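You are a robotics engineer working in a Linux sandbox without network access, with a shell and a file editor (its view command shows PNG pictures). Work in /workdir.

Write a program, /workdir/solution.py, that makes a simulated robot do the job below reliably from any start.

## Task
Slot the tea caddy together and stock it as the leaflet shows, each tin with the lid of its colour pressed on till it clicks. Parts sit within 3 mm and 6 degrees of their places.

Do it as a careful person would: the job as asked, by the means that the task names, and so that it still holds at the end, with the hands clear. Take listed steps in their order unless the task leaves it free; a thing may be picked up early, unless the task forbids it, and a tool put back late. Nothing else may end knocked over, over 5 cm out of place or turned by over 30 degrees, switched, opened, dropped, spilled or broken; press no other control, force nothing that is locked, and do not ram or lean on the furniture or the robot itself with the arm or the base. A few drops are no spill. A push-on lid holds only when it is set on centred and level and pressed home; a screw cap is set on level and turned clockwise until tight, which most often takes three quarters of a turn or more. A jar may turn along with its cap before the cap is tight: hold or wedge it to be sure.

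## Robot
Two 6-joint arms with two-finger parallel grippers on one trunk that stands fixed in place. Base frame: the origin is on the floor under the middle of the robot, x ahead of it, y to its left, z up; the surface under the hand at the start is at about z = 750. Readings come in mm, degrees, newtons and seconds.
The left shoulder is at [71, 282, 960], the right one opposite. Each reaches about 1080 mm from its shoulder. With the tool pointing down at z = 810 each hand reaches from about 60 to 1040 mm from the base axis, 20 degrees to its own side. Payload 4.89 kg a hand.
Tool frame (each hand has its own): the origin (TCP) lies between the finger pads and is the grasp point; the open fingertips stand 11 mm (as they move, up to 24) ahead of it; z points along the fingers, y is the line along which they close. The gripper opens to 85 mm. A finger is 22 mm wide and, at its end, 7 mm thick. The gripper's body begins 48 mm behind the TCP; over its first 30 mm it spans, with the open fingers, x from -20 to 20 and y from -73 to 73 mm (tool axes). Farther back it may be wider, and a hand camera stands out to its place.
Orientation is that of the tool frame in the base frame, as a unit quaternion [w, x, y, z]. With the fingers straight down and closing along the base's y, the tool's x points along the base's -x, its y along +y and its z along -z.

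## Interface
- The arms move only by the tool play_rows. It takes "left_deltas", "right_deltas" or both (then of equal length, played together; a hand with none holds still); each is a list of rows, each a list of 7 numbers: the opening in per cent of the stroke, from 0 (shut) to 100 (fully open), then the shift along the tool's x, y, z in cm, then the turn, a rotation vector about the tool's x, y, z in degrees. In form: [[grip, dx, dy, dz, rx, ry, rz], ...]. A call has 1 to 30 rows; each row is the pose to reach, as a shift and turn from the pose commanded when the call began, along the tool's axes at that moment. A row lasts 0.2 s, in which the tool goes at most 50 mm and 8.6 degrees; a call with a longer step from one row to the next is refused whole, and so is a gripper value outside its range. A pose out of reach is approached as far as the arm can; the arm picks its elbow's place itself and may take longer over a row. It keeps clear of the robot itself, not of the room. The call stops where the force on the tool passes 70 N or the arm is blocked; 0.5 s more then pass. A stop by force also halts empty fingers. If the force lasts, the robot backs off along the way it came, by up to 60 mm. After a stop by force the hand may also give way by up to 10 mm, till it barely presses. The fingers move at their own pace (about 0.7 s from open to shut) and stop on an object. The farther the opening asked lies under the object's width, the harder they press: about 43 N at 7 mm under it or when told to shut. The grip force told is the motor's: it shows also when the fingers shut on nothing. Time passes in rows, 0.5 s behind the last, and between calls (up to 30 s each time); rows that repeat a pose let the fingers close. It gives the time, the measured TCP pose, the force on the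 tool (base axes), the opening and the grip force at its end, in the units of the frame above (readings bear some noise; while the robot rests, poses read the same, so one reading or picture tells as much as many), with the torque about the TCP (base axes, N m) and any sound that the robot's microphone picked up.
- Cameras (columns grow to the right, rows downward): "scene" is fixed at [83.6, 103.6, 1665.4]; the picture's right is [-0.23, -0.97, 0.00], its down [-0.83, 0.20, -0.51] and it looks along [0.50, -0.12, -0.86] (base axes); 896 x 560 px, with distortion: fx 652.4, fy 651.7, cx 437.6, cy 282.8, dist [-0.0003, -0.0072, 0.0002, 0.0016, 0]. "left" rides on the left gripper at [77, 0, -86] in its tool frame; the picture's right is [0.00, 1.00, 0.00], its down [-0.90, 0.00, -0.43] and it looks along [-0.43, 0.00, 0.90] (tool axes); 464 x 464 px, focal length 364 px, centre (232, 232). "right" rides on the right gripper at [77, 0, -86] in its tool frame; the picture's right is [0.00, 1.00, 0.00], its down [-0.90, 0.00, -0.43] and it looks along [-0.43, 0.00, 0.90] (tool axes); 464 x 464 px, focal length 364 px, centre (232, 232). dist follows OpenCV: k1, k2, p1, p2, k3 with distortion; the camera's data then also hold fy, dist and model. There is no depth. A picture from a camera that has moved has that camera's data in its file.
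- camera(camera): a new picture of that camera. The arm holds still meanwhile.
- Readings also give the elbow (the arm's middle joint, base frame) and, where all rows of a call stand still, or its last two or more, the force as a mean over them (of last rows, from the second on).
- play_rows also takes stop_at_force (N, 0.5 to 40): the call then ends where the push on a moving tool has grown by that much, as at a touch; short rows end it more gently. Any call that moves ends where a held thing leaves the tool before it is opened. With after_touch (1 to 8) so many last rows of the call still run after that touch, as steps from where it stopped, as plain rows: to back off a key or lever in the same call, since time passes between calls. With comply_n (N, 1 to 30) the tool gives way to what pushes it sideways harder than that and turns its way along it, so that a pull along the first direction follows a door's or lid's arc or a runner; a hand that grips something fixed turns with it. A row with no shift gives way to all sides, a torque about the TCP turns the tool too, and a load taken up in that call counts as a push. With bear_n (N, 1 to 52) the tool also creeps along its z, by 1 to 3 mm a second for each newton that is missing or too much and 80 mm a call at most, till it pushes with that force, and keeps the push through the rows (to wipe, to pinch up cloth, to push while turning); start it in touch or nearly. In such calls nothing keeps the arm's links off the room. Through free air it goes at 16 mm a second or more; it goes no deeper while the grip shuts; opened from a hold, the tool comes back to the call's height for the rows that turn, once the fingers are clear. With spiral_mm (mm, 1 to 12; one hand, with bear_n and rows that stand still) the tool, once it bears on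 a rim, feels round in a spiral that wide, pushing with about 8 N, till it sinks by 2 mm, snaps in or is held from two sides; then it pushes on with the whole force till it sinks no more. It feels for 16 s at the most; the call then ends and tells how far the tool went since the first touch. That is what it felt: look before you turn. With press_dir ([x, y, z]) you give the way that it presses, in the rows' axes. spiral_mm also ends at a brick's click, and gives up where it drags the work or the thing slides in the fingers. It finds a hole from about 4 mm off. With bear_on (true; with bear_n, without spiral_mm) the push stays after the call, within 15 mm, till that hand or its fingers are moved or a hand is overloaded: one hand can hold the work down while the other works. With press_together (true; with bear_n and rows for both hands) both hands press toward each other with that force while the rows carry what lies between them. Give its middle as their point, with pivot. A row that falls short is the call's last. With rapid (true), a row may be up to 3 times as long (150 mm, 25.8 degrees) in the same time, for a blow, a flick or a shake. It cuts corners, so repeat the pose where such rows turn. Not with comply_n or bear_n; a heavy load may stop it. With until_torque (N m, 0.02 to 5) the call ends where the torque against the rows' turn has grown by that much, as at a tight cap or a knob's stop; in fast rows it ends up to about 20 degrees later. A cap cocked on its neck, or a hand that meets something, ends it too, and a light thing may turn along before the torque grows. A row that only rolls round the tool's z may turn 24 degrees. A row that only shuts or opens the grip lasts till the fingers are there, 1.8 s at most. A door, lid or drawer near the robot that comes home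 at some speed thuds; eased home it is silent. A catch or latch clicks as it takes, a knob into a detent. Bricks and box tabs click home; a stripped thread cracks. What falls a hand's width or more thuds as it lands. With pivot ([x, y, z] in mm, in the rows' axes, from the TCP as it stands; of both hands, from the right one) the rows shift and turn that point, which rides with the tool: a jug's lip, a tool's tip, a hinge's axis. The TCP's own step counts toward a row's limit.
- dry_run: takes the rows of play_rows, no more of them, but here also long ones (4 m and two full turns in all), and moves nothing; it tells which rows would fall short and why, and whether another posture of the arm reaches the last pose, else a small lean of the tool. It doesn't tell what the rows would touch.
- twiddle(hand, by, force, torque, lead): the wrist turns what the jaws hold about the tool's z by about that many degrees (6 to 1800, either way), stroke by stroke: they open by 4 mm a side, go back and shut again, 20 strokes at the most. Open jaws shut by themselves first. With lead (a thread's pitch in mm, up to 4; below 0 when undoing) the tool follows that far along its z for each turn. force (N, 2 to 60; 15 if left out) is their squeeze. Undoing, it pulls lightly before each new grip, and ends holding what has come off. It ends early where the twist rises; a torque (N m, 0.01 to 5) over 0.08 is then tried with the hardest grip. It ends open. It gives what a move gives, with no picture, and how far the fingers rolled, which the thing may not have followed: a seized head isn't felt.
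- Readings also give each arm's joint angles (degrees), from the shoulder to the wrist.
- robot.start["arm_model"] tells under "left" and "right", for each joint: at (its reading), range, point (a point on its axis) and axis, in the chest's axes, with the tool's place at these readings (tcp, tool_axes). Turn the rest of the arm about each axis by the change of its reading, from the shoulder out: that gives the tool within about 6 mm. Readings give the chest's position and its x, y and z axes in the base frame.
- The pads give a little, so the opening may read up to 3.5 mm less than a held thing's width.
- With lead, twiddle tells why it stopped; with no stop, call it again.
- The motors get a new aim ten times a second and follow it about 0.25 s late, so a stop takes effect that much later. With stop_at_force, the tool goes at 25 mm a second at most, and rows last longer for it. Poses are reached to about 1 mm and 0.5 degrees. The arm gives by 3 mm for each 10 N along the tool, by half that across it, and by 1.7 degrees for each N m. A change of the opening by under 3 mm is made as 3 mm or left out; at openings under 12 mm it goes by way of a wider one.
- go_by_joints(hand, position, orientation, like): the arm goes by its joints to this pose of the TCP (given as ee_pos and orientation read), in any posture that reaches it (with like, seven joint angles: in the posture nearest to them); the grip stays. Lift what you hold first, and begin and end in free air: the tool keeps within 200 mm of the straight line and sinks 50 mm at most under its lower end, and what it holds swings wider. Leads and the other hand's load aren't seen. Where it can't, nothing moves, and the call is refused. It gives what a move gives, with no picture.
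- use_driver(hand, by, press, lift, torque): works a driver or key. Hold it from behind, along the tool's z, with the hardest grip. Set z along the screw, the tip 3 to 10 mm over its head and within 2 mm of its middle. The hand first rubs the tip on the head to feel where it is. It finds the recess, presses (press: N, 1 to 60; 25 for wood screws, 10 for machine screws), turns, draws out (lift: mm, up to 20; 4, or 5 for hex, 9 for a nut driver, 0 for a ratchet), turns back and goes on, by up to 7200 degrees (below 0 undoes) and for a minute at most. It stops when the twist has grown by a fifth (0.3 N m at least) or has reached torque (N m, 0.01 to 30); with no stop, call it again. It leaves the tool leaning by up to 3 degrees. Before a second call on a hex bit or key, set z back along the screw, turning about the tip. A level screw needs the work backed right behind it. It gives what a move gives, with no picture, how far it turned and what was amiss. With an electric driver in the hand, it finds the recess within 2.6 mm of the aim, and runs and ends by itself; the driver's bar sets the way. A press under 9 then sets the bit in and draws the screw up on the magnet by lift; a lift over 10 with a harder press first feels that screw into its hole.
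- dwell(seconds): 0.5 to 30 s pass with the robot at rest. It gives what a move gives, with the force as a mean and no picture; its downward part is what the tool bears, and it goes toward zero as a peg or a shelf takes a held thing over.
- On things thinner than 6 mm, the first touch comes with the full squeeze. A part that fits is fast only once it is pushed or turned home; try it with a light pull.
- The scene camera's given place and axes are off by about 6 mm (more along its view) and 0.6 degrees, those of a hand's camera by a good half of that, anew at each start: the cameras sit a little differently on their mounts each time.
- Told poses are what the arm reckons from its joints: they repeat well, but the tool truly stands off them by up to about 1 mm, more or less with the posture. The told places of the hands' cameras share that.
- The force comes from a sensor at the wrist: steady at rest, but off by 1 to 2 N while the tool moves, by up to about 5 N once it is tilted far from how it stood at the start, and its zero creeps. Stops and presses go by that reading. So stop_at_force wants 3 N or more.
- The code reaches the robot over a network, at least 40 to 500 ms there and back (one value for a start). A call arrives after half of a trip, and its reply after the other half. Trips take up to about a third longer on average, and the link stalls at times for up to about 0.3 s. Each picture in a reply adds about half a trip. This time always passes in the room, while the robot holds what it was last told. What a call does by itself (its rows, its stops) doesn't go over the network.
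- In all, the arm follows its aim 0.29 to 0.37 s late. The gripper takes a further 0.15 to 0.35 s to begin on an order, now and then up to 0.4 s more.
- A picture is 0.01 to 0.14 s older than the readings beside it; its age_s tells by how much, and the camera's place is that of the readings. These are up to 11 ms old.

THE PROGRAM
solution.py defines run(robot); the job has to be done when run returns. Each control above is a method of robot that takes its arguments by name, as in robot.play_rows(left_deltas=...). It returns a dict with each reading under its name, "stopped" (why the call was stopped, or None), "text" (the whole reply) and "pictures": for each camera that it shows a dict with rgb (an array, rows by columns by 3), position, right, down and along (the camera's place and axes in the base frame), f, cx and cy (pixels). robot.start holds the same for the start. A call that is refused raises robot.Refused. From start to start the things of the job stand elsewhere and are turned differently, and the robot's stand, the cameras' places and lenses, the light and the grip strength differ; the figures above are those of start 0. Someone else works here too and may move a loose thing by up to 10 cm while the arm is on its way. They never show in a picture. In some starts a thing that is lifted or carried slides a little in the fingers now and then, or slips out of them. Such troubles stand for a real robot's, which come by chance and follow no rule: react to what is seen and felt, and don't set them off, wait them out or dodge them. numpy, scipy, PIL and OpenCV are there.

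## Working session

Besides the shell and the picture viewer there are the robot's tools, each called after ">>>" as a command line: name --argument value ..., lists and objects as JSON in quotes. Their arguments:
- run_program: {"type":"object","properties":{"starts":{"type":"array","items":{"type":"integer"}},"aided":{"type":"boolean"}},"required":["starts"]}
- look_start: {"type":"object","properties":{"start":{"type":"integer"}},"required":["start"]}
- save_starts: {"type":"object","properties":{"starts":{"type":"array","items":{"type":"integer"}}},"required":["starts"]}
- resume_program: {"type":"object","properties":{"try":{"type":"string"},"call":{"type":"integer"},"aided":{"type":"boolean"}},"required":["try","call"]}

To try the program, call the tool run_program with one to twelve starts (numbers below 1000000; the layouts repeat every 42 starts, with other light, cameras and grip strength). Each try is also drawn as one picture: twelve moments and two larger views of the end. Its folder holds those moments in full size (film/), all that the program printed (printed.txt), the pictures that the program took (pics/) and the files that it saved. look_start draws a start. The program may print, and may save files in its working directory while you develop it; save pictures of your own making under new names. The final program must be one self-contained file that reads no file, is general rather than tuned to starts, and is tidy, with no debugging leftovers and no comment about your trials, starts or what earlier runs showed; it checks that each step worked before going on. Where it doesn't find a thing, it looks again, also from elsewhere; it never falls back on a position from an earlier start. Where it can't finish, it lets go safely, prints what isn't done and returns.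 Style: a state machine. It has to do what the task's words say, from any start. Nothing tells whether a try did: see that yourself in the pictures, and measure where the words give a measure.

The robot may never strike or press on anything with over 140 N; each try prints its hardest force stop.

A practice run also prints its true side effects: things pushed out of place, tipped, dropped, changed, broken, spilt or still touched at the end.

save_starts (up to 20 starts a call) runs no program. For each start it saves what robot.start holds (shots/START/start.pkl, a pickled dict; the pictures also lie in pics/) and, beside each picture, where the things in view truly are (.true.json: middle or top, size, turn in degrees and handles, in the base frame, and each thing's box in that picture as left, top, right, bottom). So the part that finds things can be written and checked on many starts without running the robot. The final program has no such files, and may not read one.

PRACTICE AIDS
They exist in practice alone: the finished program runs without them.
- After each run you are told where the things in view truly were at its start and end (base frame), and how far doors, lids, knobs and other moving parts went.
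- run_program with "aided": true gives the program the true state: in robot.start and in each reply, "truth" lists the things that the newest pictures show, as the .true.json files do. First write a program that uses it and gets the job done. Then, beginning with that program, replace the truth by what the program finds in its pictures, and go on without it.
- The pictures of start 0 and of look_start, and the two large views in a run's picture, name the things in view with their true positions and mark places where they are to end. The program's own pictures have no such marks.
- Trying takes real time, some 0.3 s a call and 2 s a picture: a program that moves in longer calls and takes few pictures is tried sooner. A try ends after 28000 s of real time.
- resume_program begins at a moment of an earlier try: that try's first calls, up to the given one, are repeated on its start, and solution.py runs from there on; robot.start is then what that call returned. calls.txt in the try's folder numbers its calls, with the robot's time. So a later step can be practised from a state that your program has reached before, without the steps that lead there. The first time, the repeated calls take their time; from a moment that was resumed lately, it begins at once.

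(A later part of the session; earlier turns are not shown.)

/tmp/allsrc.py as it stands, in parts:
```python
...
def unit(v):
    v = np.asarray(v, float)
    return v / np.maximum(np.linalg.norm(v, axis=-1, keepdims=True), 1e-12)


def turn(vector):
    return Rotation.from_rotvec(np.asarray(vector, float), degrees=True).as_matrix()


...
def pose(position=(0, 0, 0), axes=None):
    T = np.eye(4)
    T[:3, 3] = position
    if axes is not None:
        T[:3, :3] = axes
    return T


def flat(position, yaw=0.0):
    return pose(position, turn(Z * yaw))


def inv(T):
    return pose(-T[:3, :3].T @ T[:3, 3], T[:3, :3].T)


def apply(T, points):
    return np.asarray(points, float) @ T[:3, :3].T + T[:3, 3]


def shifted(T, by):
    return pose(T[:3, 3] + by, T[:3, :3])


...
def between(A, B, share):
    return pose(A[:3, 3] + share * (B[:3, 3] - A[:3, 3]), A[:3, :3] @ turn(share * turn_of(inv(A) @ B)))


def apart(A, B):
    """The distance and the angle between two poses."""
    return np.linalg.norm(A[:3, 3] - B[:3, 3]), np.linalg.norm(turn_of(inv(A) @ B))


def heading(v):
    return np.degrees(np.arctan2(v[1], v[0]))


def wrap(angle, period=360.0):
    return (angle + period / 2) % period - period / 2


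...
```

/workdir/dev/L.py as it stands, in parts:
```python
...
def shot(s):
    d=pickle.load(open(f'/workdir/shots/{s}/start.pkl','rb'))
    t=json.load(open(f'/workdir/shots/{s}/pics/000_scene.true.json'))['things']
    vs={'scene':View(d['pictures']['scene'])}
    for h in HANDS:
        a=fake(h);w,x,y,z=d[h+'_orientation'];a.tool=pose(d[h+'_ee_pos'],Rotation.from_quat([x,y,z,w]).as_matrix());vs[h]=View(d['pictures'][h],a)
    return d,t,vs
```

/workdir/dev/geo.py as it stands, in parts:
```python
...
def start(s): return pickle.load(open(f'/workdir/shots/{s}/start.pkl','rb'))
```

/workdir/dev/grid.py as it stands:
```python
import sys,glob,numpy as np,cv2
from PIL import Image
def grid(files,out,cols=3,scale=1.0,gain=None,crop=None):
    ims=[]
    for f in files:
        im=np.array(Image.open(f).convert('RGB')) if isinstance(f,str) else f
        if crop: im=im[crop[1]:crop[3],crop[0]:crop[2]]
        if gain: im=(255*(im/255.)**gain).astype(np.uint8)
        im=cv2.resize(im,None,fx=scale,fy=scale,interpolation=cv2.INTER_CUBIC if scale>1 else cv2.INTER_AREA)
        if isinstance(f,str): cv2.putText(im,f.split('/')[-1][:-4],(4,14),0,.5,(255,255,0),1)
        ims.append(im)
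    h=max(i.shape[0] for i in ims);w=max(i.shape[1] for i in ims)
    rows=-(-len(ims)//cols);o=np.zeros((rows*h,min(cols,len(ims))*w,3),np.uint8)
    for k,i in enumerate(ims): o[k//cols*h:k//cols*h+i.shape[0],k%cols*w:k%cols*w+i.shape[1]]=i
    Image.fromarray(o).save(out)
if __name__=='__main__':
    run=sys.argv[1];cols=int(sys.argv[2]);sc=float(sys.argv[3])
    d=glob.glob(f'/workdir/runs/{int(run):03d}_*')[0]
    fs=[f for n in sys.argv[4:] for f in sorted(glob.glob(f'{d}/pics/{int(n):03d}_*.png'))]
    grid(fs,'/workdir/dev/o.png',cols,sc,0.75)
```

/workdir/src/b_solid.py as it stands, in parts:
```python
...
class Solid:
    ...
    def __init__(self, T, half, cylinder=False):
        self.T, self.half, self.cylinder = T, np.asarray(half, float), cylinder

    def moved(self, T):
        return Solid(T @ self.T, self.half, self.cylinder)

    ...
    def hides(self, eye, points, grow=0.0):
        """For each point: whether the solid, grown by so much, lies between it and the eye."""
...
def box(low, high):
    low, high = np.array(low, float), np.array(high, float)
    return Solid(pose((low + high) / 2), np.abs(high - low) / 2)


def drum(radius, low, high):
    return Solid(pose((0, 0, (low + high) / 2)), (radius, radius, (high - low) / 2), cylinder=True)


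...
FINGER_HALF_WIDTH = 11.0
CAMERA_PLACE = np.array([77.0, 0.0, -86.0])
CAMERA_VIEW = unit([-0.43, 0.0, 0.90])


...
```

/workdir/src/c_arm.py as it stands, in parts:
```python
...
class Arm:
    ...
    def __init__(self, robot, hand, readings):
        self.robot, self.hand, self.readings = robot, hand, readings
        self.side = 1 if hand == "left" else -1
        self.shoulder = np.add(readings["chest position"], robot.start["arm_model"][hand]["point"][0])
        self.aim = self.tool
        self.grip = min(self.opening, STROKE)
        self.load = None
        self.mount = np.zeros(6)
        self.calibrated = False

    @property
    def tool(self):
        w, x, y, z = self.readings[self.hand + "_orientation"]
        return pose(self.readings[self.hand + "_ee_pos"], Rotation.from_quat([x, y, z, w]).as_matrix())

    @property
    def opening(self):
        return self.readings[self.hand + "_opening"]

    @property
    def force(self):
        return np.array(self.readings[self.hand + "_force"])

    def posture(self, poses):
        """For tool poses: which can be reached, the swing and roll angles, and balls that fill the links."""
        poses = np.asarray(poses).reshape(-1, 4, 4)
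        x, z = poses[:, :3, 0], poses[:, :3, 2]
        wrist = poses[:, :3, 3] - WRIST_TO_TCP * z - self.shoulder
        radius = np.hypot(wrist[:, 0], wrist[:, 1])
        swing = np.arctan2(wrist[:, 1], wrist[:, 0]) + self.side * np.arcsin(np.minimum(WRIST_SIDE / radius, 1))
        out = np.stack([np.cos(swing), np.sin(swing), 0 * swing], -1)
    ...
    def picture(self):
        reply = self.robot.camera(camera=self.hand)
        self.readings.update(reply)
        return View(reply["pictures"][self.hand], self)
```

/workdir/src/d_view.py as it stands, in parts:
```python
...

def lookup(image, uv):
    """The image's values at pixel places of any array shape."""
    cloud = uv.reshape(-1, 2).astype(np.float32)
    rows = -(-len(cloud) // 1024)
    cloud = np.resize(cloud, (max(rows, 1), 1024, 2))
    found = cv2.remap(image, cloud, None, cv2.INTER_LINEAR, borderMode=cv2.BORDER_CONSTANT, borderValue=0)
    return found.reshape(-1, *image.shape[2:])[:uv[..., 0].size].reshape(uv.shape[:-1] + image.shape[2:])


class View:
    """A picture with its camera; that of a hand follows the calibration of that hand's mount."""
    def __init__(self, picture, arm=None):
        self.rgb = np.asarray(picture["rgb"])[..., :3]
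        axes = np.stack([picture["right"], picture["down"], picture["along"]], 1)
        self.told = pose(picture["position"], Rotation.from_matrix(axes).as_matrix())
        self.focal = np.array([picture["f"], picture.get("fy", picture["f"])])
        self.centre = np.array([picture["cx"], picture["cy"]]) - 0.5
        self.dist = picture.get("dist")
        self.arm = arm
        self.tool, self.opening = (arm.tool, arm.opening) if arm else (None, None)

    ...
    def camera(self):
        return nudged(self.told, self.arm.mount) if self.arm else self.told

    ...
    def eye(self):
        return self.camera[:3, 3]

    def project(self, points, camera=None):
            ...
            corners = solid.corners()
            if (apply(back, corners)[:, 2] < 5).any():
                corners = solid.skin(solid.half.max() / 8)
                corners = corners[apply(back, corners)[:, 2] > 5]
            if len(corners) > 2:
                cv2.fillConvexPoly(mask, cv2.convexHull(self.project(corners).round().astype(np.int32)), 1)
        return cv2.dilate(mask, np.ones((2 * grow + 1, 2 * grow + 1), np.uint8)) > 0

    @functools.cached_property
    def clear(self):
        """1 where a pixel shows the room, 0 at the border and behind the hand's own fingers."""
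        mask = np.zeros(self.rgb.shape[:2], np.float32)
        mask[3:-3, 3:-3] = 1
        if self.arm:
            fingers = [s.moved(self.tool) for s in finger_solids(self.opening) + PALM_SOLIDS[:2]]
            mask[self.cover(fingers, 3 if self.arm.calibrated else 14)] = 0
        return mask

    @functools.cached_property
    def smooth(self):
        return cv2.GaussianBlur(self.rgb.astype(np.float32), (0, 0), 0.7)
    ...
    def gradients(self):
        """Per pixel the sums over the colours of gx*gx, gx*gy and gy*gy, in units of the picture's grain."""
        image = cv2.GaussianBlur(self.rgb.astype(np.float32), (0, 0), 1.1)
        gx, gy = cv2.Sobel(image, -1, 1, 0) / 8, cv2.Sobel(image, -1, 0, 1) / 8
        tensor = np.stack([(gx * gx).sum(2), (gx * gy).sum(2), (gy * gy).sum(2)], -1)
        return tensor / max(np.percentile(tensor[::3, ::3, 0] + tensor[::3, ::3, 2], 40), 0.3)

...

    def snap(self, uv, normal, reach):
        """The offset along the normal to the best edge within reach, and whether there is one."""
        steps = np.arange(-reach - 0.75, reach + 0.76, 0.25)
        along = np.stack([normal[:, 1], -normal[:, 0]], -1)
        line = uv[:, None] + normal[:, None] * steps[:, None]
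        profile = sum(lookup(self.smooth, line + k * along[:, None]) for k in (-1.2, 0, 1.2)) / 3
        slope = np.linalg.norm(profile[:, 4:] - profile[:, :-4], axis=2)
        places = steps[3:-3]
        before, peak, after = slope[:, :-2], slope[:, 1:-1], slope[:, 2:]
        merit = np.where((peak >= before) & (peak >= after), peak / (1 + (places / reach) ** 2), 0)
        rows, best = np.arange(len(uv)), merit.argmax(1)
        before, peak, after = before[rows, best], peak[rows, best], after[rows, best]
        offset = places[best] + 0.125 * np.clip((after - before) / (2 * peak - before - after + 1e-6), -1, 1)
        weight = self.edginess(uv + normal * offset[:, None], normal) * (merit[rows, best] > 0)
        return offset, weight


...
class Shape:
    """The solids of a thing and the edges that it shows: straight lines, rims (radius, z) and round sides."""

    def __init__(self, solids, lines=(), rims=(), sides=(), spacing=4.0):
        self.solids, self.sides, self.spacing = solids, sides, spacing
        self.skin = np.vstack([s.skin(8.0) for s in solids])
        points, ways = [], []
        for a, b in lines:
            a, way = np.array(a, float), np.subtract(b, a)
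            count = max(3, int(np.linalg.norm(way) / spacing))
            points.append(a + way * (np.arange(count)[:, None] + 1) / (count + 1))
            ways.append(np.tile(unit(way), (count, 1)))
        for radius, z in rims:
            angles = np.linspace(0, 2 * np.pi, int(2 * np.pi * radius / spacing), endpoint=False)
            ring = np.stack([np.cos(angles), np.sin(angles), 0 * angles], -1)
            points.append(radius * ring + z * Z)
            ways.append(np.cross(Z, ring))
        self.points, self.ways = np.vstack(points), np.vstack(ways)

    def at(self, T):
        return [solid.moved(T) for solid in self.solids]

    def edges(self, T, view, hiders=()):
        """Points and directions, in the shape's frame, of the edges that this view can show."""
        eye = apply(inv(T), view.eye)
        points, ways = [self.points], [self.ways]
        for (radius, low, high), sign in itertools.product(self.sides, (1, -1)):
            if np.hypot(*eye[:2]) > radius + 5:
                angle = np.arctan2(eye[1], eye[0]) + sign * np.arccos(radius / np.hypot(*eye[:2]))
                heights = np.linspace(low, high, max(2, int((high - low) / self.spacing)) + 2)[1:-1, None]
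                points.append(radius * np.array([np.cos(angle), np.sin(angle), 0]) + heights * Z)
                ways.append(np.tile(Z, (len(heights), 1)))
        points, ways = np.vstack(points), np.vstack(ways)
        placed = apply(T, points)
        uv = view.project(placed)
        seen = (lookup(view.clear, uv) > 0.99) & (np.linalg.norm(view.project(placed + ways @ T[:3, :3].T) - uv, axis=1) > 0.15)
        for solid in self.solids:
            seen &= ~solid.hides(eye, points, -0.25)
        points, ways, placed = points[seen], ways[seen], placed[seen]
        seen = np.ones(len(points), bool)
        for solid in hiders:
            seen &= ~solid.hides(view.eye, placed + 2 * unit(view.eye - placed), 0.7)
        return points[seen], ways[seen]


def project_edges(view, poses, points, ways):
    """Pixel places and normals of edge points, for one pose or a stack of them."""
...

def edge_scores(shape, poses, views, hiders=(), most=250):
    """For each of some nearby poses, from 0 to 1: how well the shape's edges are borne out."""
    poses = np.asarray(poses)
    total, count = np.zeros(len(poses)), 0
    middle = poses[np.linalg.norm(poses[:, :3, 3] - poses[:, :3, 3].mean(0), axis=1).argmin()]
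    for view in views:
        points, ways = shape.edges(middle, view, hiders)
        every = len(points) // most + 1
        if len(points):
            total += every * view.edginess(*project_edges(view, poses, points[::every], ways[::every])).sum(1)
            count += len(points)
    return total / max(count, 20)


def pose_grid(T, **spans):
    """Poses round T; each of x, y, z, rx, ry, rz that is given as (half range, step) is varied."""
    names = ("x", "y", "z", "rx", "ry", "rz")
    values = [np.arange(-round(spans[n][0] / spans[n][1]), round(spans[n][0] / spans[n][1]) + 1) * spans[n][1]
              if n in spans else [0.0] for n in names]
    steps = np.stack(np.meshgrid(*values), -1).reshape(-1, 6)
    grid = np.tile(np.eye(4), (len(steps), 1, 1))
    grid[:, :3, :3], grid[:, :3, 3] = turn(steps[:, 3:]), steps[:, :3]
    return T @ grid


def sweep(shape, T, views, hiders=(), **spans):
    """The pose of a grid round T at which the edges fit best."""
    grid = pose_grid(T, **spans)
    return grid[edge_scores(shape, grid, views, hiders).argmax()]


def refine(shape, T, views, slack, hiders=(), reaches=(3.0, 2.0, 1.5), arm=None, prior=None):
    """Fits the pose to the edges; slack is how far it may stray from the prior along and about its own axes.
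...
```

```bash
cd /workdir
python3 - <<'E'
s=open('/workdir/src/d_view.py').read()
a=s.index("    @functools.cached_property\n    def gradients");b=s.index("    def snap(")
s=s[:a]+'''    def gradients(self, blur):
        """Per pixel the sums over the colours of gx*gx, gx*gy and gy*gy, in units of the picture's grain."""
        if blur not in self.maps:
            image = cv2.GaussianBlur(self.rgb.astype(np.float32), (0, 0), blur) * blur / 8.8
            gx, gy = cv2.Sobel(image, -1, 1, 0), cv2.Sobel(image, -1, 0, 1)
            tensor = np.stack([(gx * gx).sum(2), (gx * gy).sum(2), (gy * gy).sum(2)], -1)
            self.maps[blur] = tensor / max(np.percentile(tensor[::3, ::3, 0] + tensor[::3, ::3, 2], 40), 0.3)
        return self.maps[blur]

    def edginess(self, uv, normal, blur=1.1):
        """From 0 to 1: how clearly an edge with this normal passes through each pixel place."""
        xx, xy, yy = np.moveaxis(lookup(self.gradients(blur), uv), -1, 0)
        across = xx * normal[..., 0] ** 2 + 2 * xy * normal[..., 0] * normal[..., 1] + yy * normal[..., 1] ** 2
        strength = np.maximum(np.sqrt(np.maximum(across, 0)) - np.sqrt(np.maximum(xx + yy - across, 0)) - 0.7, 0)
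        return strength / (strength + 4.0)

    @functools.cached_property
    def hsv(self):
        """Hue, saturation and value, with the camera's colour cast taken out."""
        image = cv2.GaussianBlur(self.rgb.astype(np.float32), (0, 0), 0.9) + 2
        pixels = image[::4, ::4].reshape(-1, 3)
        tint = pixels / pixels.mean(1, keepdims=True)
        grey = tint[(np.ptp(tint, axis=1) < 0.3) & (pixels.mean(1) > 20)]
        cast = np.median(grey, 0) / (0.975, 0.995, 1.03) if len(grey) > 300 else np.ones(3)
        return cv2.cvtColor((image / np.clip(cast, 0.92, 1.08) / 255).astype(np.float32), cv2.COLOR_RGB2HSV)

    def likeness(self, colour):
        """From 0 to 1 for each pixel: how much it is of that colour."""
        if colour not in self.maps:
            hue, saturation, value = np.moveaxis(self.hsv, -1, 0)
            if colour == "white":
                level = np.percentile(value[self.clear > 0], 25)
                found = ramp(saturation, 0.24, 0.14) * ramp(value, min(1.5 * level, 0.24), min(3.6 * level, 0.6))
            else:
                middle, spread, strength = HUES[colour]
                found = (ramp(np.abs(wrap(hue - middle)), 1.6 * spread, spread) * ramp(saturation, 0.55 * strength, strength)
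                         * ramp(value * saturation, 0.02, 0.04))
            self.maps[colour] = found.astype(np.float32)
        return self.maps[colour]

'''+s[b:]
s=s.replace("        self.arm = arm\n","        self.arm, self.maps = arm, {}\n")
s=s.replace('''def lookup(image, uv):''','''HUES = {"red": (2, 8, 0.45), "yellow": (48, 7, 0.6), "green": (136, 25, 0.35), "blue": (219, 10, 0.5),
        "brown": (23, 8, 0.38), "wood": (35, 9, 0.33), "board": (27, 10, 0.33)}


def ramp(value, zero, one):
    return np.clip((value - zero) / (one - zero), 0, 1)


def lookup(image, uv):''')
a=s.index("def edge_scores");b=s.index("def pose_grid")
s=s[:a]+'''def edge_scores(shape, poses, views, hiders=(), tolerance=0.0, most=160):
    """For each of some nearby poses, from 0 to 1: how well edges within the tolerance bear the shape out."""
    poses = np.asarray(poses)
    total, count = np.zeros(len(poses)), 0
    middle = poses[np.linalg.norm(poses[:, :3, 3] - poses[:, :3, 3].mean(0), axis=1).argmin()]
    for view in views:
        points, ways = shape.edges(middle, view, hiders)
        every = len(points) // most + 1
        if len(points):
            pixels = tolerance * view.focal[0] / np.linalg.norm(apply(middle, points.mean(0)) - view.eye)
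            blur = 1.1 if pixels < 2.5 else 2.0 if pixels < 5 else 3.5
            for i in range(0, len(poses), 2000):
                uv, normal = project_edges(view, poses[i:i + 2000], points[::every], ways[::every])
                total[i:i + 2000] += every * view.edginess(uv, normal, blur).sum(1)
            count += len(points)
    return total / max(count, 20)


'''+s[b:]
s=s.replace("    return grid[edge_scores(shape, grid, views, hiders).argmax()]","    tolerance = max(step for name, (_, step) in spans.items() if len(name) == 1)\n    return grid[edge_scores(shape, grid, views, hiders, tolerance).argmax()]")
s=s.replace('''    def __init__(self, solids, lines=(), rims=(), sides=(), spacing=4.0):
        self.solids, self.sides, self.spacing = solids, sides, spacing
        self.skin = np.vstack([s.skin(8.0) for s in solids])
''','''    def __init__(self, solids, lines=(), rims=(), sides=(), spacing=4.0, detail=None):
        self.solids, self.lines, self.sides, self.spacing = solids, lines, sides, spacing
        self.detail = solids if detail is None else detail
''')
s=s.replace('''    def at(self, T):''','''    @functools.cached_property
    def skin(self):
        return np.vstack([solid.skin(7.0) for solid in self.solids])

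    def at(self, T):''')
s=s.replace("        for solid in self.solids:\n            seen &= ~solid.hides(eye, points, -0.25)","        for solid in self.detail:\n            seen &= ~solid.hides(eye, points, -0.25)")
s=s.replace("self.tool, self.opening = (arm.tool, arm.opening) if arm else (None, None)","self.tool, self.opening = (self.told @ inv(CAMERA_MOUNT), arm.opening) if arm else (None, None)")
open('/workdir/src/d_view.py','w').write(s)
s=open('/workdir/src/b_solid.py').read()
s=s.replace('''CAMERA_PLACE = np.array([77.0, 0.0, -86.0])
CAMERA_VIEW = unit([-0.43, 0.0, 0.90])
''','''CAMERA_TILT = 25.5
CAMERA_MOUNT = pose((77.0, 0.0, -85.55), turn(-Y * CAMERA_TILT) @ turn(Z * 90))
''')
open('/workdir/src/b_solid.py','w').write(s)
s=open('/workdir/src/c_arm.py').read()
s=s.replace('''        self.aim = self.tool
        self.grip''','''        self.offsets = []
        self.note_offset(robot.start["pictures"][hand])
        self.aim = self.tool
        self.grip''')
s=s.replace('''    @property
    def tool(self):
        w, x, y, z = self.readings[self.hand + "_orientation"]
        return pose(self.readings[self.hand + "_ee_pos"], Rotation.from_quat([x, y, z, w]).as_matrix())
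''','''    @property
    def reading(self):
        w, x, y, z = self.readings[self.hand + "_orientation"]
        return pose(self.readings[self.hand + "_ee_pos"], Rotation.from_quat([x, y, z, w]).as_matrix())

    @property
    def tool(self):
        """The measured pose, in the frame in which this hand's camera is placed."""
        return shifted(self.reading, np.median(self.offsets, 0))

    def note_offset(self, picture):
        self.offsets.append(picture["position"] - apply(self.reading, CAMERA_MOUNT[:3, 3]))
''')
s=s.replace('''        reply = self.robot.camera(camera=self.hand)
        self.readings.update(reply)
        return View(reply["pictures"][self.hand], self)
''','''        picture = self.robot.camera(camera=self.hand)["pictures"][self.hand]
        self.note_offset(picture)
        view = View(picture, self)
        if apart(self.aim, view.tool)[0] < 1.6:
            self.aim = between(self.aim, view.tool, 0.3)
        return view
''')
open('/workdir/src/c_arm.py','w').write(s)
E
cat > src/e_parts.py <<'E'

# ---------------------------------------------------------------- the parts
# Each shape's origin is the middle of its underside. The caddy's x runs from left to right, its y to the back.

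TABLE_Z = 750.0
TABLE_WIDTH = 695.0
BASE_TOP, GROOVE_FLOOR, PITCH = 20.0, 10.0, 68.0
WALL_TOP = BASE_TOP + 44.0
NOTCH_DEPTH = 22.0
TRAY_TOP = 6.0
RACK_FLOOR, RACK_PITCH = 8.0, 34.0
TIN_HEIGHT, POT_HEIGHT, LID_HEIGHT, CLIP_HEIGHT = 74.0, 70.0, 14.0, 21.0
TEA_COLOURS, POT_COLOURS = ("green", "red", "yellow"), ("white", "brown", "blue")


def outline(x0, y0, x1, y1, z):
    corners = [(x0, y0, z), (x1, y0, z), (x1, y1, z), (x0, y1, z)]
    return list(zip(corners, corners[1:] + corners[:1]))


def box_lines(x0, y0, z0, x1, y1, z1):
    return (outline(x0, y0, x1, y1, z0) + outline(x0, y0, x1, y1, z1)
            + [((x, y, z0), (x, y, z1)) for x in (x0, x1) for y in (y0, y1)])


def wall_shape(length, height, notches, from_top):
    """A 5 mm board along x with notches in its upper or lower edge."""
    cut, back = (height, 0.0) if from_top else (0.0, height)
    floor = height - NOTCH_DEPTH if from_top else NOTCH_DEPTH
    lead = cut + 1.5 * np.sign(floor - cut)
    ends = [-length / 2] + [x + side * 2.8 for x in notches for side in (-1, 1)] + [length / 2]
    detail, lines = [box((ends[0], -2.5, back), (ends[-1], 2.5, floor))], []
    for x0, x1 in zip(ends[::2], ends[1::2]):
        detail.append(box((x0, -2.5, back), (x1, 2.5, lead)))
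        detail.append(box((x0 + 1.5 * (x0 > ends[0]), -2.5, back), (x1 - 1.5 * (x1 < ends[-1]), 2.5, cut)))
        lines += [((x0 + 1, y, cut), (x1 - 1, y, cut)) for y in (-2.5, 2.5)]
    for y in (-2.5, 2.5):
        lines += [((ends[0], y, back), (ends[-1], y, back))] + [((x, y, 0), (x, y, height)) for x in (ends[0], ends[-1])]
        lines += [((x, y, floor), (x, y, lead)) for x in ends[1:-1]] + [((x - 2.2, y, floor), (x + 2.2, y, floor)) for x in notches]
    lines += [((x, -2.2, z), (x, 2.2, z)) for x in (ends[0], ends[-1]) for z in (0, height)]
    lines += [((x, -2.2, z), (x, 2.2, z)) for x in ends[1:-1] for z in (floor, lead)]
    return Shape([box((ends[0], -2.5, 0), (ends[-1], 2.5, height))], lines, detail=detail)


def joined(parts, spacing):
    """One shape made of (shape, pose) pairs."""
    return Shape([solid for shape, T in parts for solid in shape.at(T)],
                 [apply(T, line) for shape, T in parts for line in shape.lines
                  if np.linalg.norm(np.subtract(*line)) > 30], spacing=spacing)


GROOVES = PITCH * np.array([-1.5, -0.5, 0.5, 1.5])
BASE = Shape([box((-123, -90, 0), (123, 90, BASE_TOP))], outline(-123, -90, 123, 90, BASE_TOP))
GROOVED_BASE = Shape(BASE.solids, BASE.lines + [((x + s, -78, BASE_TOP), (x + s, 78, BASE_TOP)) for x in GROOVES for s in (-3, 3)])
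SHORT_WALL = wall_shape(160, 54, (-PITCH, 0, PITCH), True)
LONG_WALL = wall_shape(228, 44, GROOVES, False)
TALL_WALL = wall_shape(228, 105, GROOVES, False)
TIN = Shape([drum(26, 0, 64), drum(24, 60, TIN_HEIGHT)], rims=[(26, 0), (22.9, TIN_HEIGHT)], sides=[(26, 2, 60)], spacing=3,
            detail=[drum(26, 0, 62), drum(22.9, 60, TIN_HEIGHT)])
POT = Shape([drum(25, 0, POT_HEIGHT), drum(22, 60, 88)], rims=[(25, 0), (25, POT_HEIGHT), (23, POT_HEIGHT)],
            sides=[(25, 2, 68)], spacing=3, detail=[drum(25, 0, POT_HEIGHT), drum(20.5, 60, 86)])
LID = Shape([drum(27.3, 0, LID_HEIGHT)], rims=[(27.3, 0), (27.2, LID_HEIGHT - 0.2)], sides=[(27.3, 1, 13)], spacing=3)
CLIP = Shape([box((-20, -5.5, 0), (20, 5.5, CLIP_HEIGHT))], box_lines(-20, -5.5, 0, 20, 5.5, CLIP_HEIGHT), spacing=2)

TABLE = Shape([box((0, 0, -40), (TABLE_WIDTH, 1200, 0))],
              [((0, 0, 0), (TABLE_WIDTH, 0, 0))] + [((x, 0, 0), (x, 700, 0)) for x in (0, TABLE_WIDTH)], spacing=10)
ROOM_WALL = box((TABLE_WIDTH, -2000, -750), (TABLE_WIDTH + 400, 2500, 1500))
TRAY = Shape([box((-130, -145, 0), (130, 145, TRAY_TOP))] + [box((x - 20, -124, 0), (x + 20, -119.4, 26.5)) for x in (-80, 4, 88)],
             outline(-130, -145, 130, 145, TRAY_TOP), spacing=8)
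RACK = Shape([box((-126, -60, 0), (126, 60, 22))], outline(-126, -60, 126, 60, 22), spacing=8)
RACK_WALLS = [TALL_WALL, LONG_WALL, LONG_WALL] + [SHORT_WALL] * 4
SHEET = pose((0, 0, 8.5), turn(X * 59.7))
LEAFLET = Shape([box((-210, 0, -4), (210, 299, 0)).moved(SHEET), box((-210, 0, 0), (210, 170, 4)),
                 box((-210, 100, 0), (210, 170, 170))],
                [apply(SHEET, line) for line in outline(-210, 0, 210, 299, 0)], spacing=8)
LEAFLET.detail = []
PLAN_MIDDLE, PLAN_PITCH, PLAN_TINS, PLAN_POTS, PLAN_CLIPS = 100.6, 25.6, 58.0, 32.5, 19.3
ROBOT_BODY = [box((-110, -520, 0), (150, 520, 800)), drum(45, 800, 1500).moved(pose((-40, 0, 0))),
              drum(70, 790, 900).moved(pose((60, 420, 0))), drum(70, 790, 900).moved(pose((60, -420, 0)))]

# Where the fixtures are looked for first, in the frame of the table's front left corner.
BASE_ON_TABLE, TRAY_ON_TABLE = flat((178, 135, 0)), flat((483, 179.5, 0))
RACK_ON_TABLE, LEAFLET_ON_TABLE = flat((199, 390, 0)), flat((290, 560, 0))


def rack_slot(index):
    return flat(((index - 3) * RACK_PITCH, 0, RACK_FLOOR), 90)


FULL_RACK = joined([(shape, rack_slot(i)) for i, shape in enumerate(RACK_WALLS)], 8)
TABLE_WITH_TRAY = joined([(TABLE, np.eye(4)), (TRAY, TRAY_ON_TABLE)], 10)
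ON_TABLE = (8, 8, 1.0, 0, 0, 3)

E
cat > src/f_find.py <<'E'

# ---------------------------------------------------------------- finding the fixtures

def plan_view(view, image, frame, size, step):
    """An image of this view, redrawn on the xy plane of frame, from its origin on."""
    x, y = np.meshgrid(np.arange(0, size[0], step), np.arange(0, size[1], step))
    return lookup(image, view.project(apply(frame, np.stack([x, y, 0 * x], -1))))


def base_candidates(view, count=4):
    """Poses at which this view shows a patch of the base's colour, size and stripes."""
    step, corner = 4.0, np.array([0.0, -800.0, TABLE_Z + BASE_TOP])
    board = plan_view(view, view.likeness("board") * view.clear, pose(corner), (1100, 1600), step)
    value = plan_view(view, np.log(view.hsv[..., 2]), pose(corner), (1100, 1600), step)
    stripes = np.clip(3 * (ndimage.grey_closing(value, 5) - value), 0, 1) * ndimage.minimum_filter(ndimage.grey_closing(board, 5), 5)
    x, y = np.meshgrid(*[np.arange(-44, 45) * step] * 2)
    yaws, scores = np.arange(0, 180, 4.0), []
    for yaw in yaws:
        u, v, _ = np.moveaxis(np.abs(np.stack([x, y, 0 * x], -1) @ turn(Z * yaw)), -1, 0)
        inside, near = (u < 123) & (v < 90), (u < 145) & (v < 112)
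        groove = (np.abs(u % PITCH - PITCH / 2) < 5) & (u < 110) & (v < 78)
        patch = inside / inside.sum() - 0.7 * (near & ~inside) / (near & ~inside).sum()
        lines = groove / groove.sum() - inside / inside.sum()
        scores.append(cv2.filter2D(board, -1, patch.astype(np.float32), borderType=cv2.BORDER_CONSTANT)
                      + cv2.filter2D(stripes, -1, lines.astype(np.float32), borderType=cv2.BORDER_CONSTANT))
    scores, found = np.array(scores), []
    for _ in range(count):
        k, row, column = np.unravel_index(scores.argmax(), scores.shape)
        if scores[k, row, column] < 0.3:
            break
        found.append(flat(corner + (column * step, row * step, -BASE_TOP), yaws[k]))
        scores[:, max(row - 12, 0):row + 13, max(column - 12, 0):column + 13] = 0
    return found


def locate_base(views):
    """The base's pose, to a half turn, as the one view shows it that shows it best; None if none does."""
    best, found = 0.3, None
    for view in views:
        for T in base_candidates(view):
            T = sweep(GROOVED_BASE, T, [view], x=(12, 3), y=(15, 3), rz=(6, 1.5))
            T, support = refine(GROOVED_BASE, T, [view], ON_TABLE)
            support *= min(1.0, len(GROOVED_BASE.edges(T, view)[0]) / len(GROOVED_BASE.points) + 0.2)
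            if support > best:
                best, found = support, T
    return found


def locate_table(base, view):
    """The table's frame and the base turned to match it, from one view; None if the view does not bear it out."""
    best, found = 0.3, None
    for B in (base, base @ flat((0, 0, 0), 180)):
        grid = B @ pose_grid(np.eye(4), x=(70, 5), y=(70, 5), rz=(12, 1)) @ inv(BASE_ON_TABLE)
        T = grid[edge_scores(TABLE_WITH_TRAY, grid, [view], BASE.at(B), 6.0).argmax()]
        T, support = refine(TABLE_WITH_TRAY, T, [view], (15, 15, 8, 0, 0, 2), BASE.at(B), (5, 3, 2))
        if support > best:
            best, found = support, (flat((*T[:2, 3], TABLE_Z), heading(T[:3, 0])), B)
    return found

E
cd dev; cat > t9.py <<'E'
from L import *
for s in range(32):
    d,t,vs=shot(s);t0=time.time()
    B=locate_base(list(vs.values()));b=t[0];g=[o for o in t if 'green' in o['name']][0]
    if B is None: print(s,'no base');continue
    r=locate_table(B,vs['scene'])
    print(s,(B[:2,3]-b['centre'][:2]).round(),round(wrap(heading(B[:3,0])-b['yaw'],180),1),end=' ')
    if r is None: print('no table');continue
    F,B=r;print(round(heading(F[:3,0]),1),apply(inv(F),g['centre'])[:2].round(),'base',apply(inv(F),b['centre'])[:2].round(),'rack',apply(inv(F),t[1]['centre'])[:2].round(),round(refine(TABLE_WITH_TRAY,F,[vs['scene']],(15,15,8,0,0,2))[1],2),round(time.time()-t0,1))
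E
python3 t9.py
```

```text
0 [-7.  3.] -0.5 -44.9 [492. 210.] base [181. 144.] rack [207. 395.] 0.69 3.4
1 [-5. -0.] -0.2 -44.9 [494. 217.] base [204. 165.] rack [202. 393.] 0.66 3.4
2 [155. 146.] -0.2 -44.8 [528. -40.] base [233. -84.] rack [239. 137.] 0.41 3.2
3 [-13.  -0.] -0.1 -44.6 [489. 212.] base [181. 137.] rack [213. 387.] 0.52 3.3
4 [ 11. -10.] 0.0 -44.2 [474. 212.] base [184. 151.] rack [186. 391.] 0.54 3.6
5 [-2.  4.] 0.6 -44.0 [490. 200.] base [171. 156.] rack [204. 391.] 0.51 3.2
6 [12.  3.] 0.2 -45.2 [478. 199.] base [174. 143.] rack [195. 384.] 0.59 3.8
7 [-2. -2.] -0.1 -45.3 [489. 217.] base [179. 150.] rack [198. 391.] 0.65 3.6
8 [-4.  3.] 0.4 -44.9 [493. 216.] base [182. 141.] rack [205. 397.] 0.64 4.3
9 [-0. -2.] 0.1 -45.4 [493. 227.] base [204. 160.] rack [201. 400.] 0.6 3.9
10 [-12.  -7.] -0.3 -44.1 [487. 220.] base [180. 162.] rack [197. 391.] 0.54 3.4
11 [ 2. -2.] -0.2 -45.4 [485. 217.] base [174. 141.] rack [194. 389.] 0.66 3.5
12 [-1.  1.] 0.4 -45.0 [497. 215.] base [203. 158.] rack [203. 390.] 0.46 3.7
13 [-4. 10.] 0.1 -44.1 [501. 203.] base [187. 168.] rack [213. 396.] 0.43 3.8
14 [-19. -10.] 0.3 -44.4 [494. 233.] base [176. 147.] rack [205. 410.] 0.72 3.6
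15 [11. -2.] 0.1 -44.7 [487. 212.] base [167. 133.] rack [197. 389.] 0.44 3.5
16 [12.  2.] -0.6 -45.1 [484. 210.] base [164. 117.] rack [193. 384.] 0.56 3.5
17 [-2. -2.] -0.1 135.0 [-140.   31.] base [152.  86.] rack [ 150. -144.] 0.54 3.3
18 [-23.  -4.] -0.2 -45.0 [504. 237.] base [214. 172.] rack [214. 412.] 0.5 3.3
19 [-11.  -1.] 0.1 -44.7 [497. 213.] base [193. 151.] rack [208. 390.] 0.6 3.3
20 [-8. -5.] 0.3 no table
21 [ 1. -1.] -0.2 -44.1 [484. 210.] base [172. 132.] rack [194. 382.] 0.5 3.4
22 [-4.  1.] 0.5 -43.5 [492. 208.] base [201. 150.] rack [207. 391.] 0.44 3.1
23 [-2. -3.] 0.5 -44.6 [488. 215.] base [175. 157.] rack [199. 393.] 0.73 3.2
24 [-4. -7.] -0.7 -45.2 [493. 221.] base [193. 140.] rack [214. 399.] 0.34 3.3
25 [-5.  3.] 0.0 -43.4 [493. 203.] base [212. 159.] rack [207. 385.] 0.43 3.2
26 [ -4. -10.] 0.8 -44.6 [485. 223.] base [175. 137.] rack [197. 399.] 0.61 3.6
27 [12. -5.] 0.3 -44.3 [472. 200.] base [168. 138.] rack [184. 379.] 0.61 3.5
28 [-6. -7.] 0.4 -44.7 [502. 219.] base [220. 160.] rack [220. 399.] 0.47 3.1
29 [ 8. -1.] -0.4 -45.2 [465. 202.] base [185. 149.] rack [185. 393.] 0.79 4.0
30 [  2. -15.] 0.1 -45.3 [473. 227.] base [163. 140.] rack [180. 393.] 0.54 3.3
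31 [6. 5.] -0.5 -45.5 [488. 209.] base [193. 148.] rack [197. 381.] 0.63 3.2
```

```bash
cd /workdir; ls; ls src dev; wc -l src/*.py
```

```text
dev
pics
runs
shots
solution.py
src
start0
dev:
L.py
cal6.npy
e1.py
e2.py
e3.py
e4.py
e5.py
geo.py
grid.py
kin0.py
m0.png
m12.png
m16.png
m20.png
m24.png
m28.png
m4.png
m8.png
meas.py
mont.py
o.png
o2.png
t2.py
t3.py
t4.py
t5.py
t6.py
t7.py
t8.py
t9.py
t_cal.py
xlib.py

src:
a_head.py
b_solid.py
c_arm.py
d_view.py
e_parts.py
f_find.py
   82 src/a_head.py
  108 src/b_solid.py
  241 src/c_arm.py
  270 src/d_view.py
   93 src/e_parts.py
   59 src/f_find.py
  853 total
camera() reply has only pictures (no readings). ee_pos readings have a constant per-start offset (~1.3mm left) vs told camera -> work in the camera-told frame (tool = told @ inv(MOUNT)).
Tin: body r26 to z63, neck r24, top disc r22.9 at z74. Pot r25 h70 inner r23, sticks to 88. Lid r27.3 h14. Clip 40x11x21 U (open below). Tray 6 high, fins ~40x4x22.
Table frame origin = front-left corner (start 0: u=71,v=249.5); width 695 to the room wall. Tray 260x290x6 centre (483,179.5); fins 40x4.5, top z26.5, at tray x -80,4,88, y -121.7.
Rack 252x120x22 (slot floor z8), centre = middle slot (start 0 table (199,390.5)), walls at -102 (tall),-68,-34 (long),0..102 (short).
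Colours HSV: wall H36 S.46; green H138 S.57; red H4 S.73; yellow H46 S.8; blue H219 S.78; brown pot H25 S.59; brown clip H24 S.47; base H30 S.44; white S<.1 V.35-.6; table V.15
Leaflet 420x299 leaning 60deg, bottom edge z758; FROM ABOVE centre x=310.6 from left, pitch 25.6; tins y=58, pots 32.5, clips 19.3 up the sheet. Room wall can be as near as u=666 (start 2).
```

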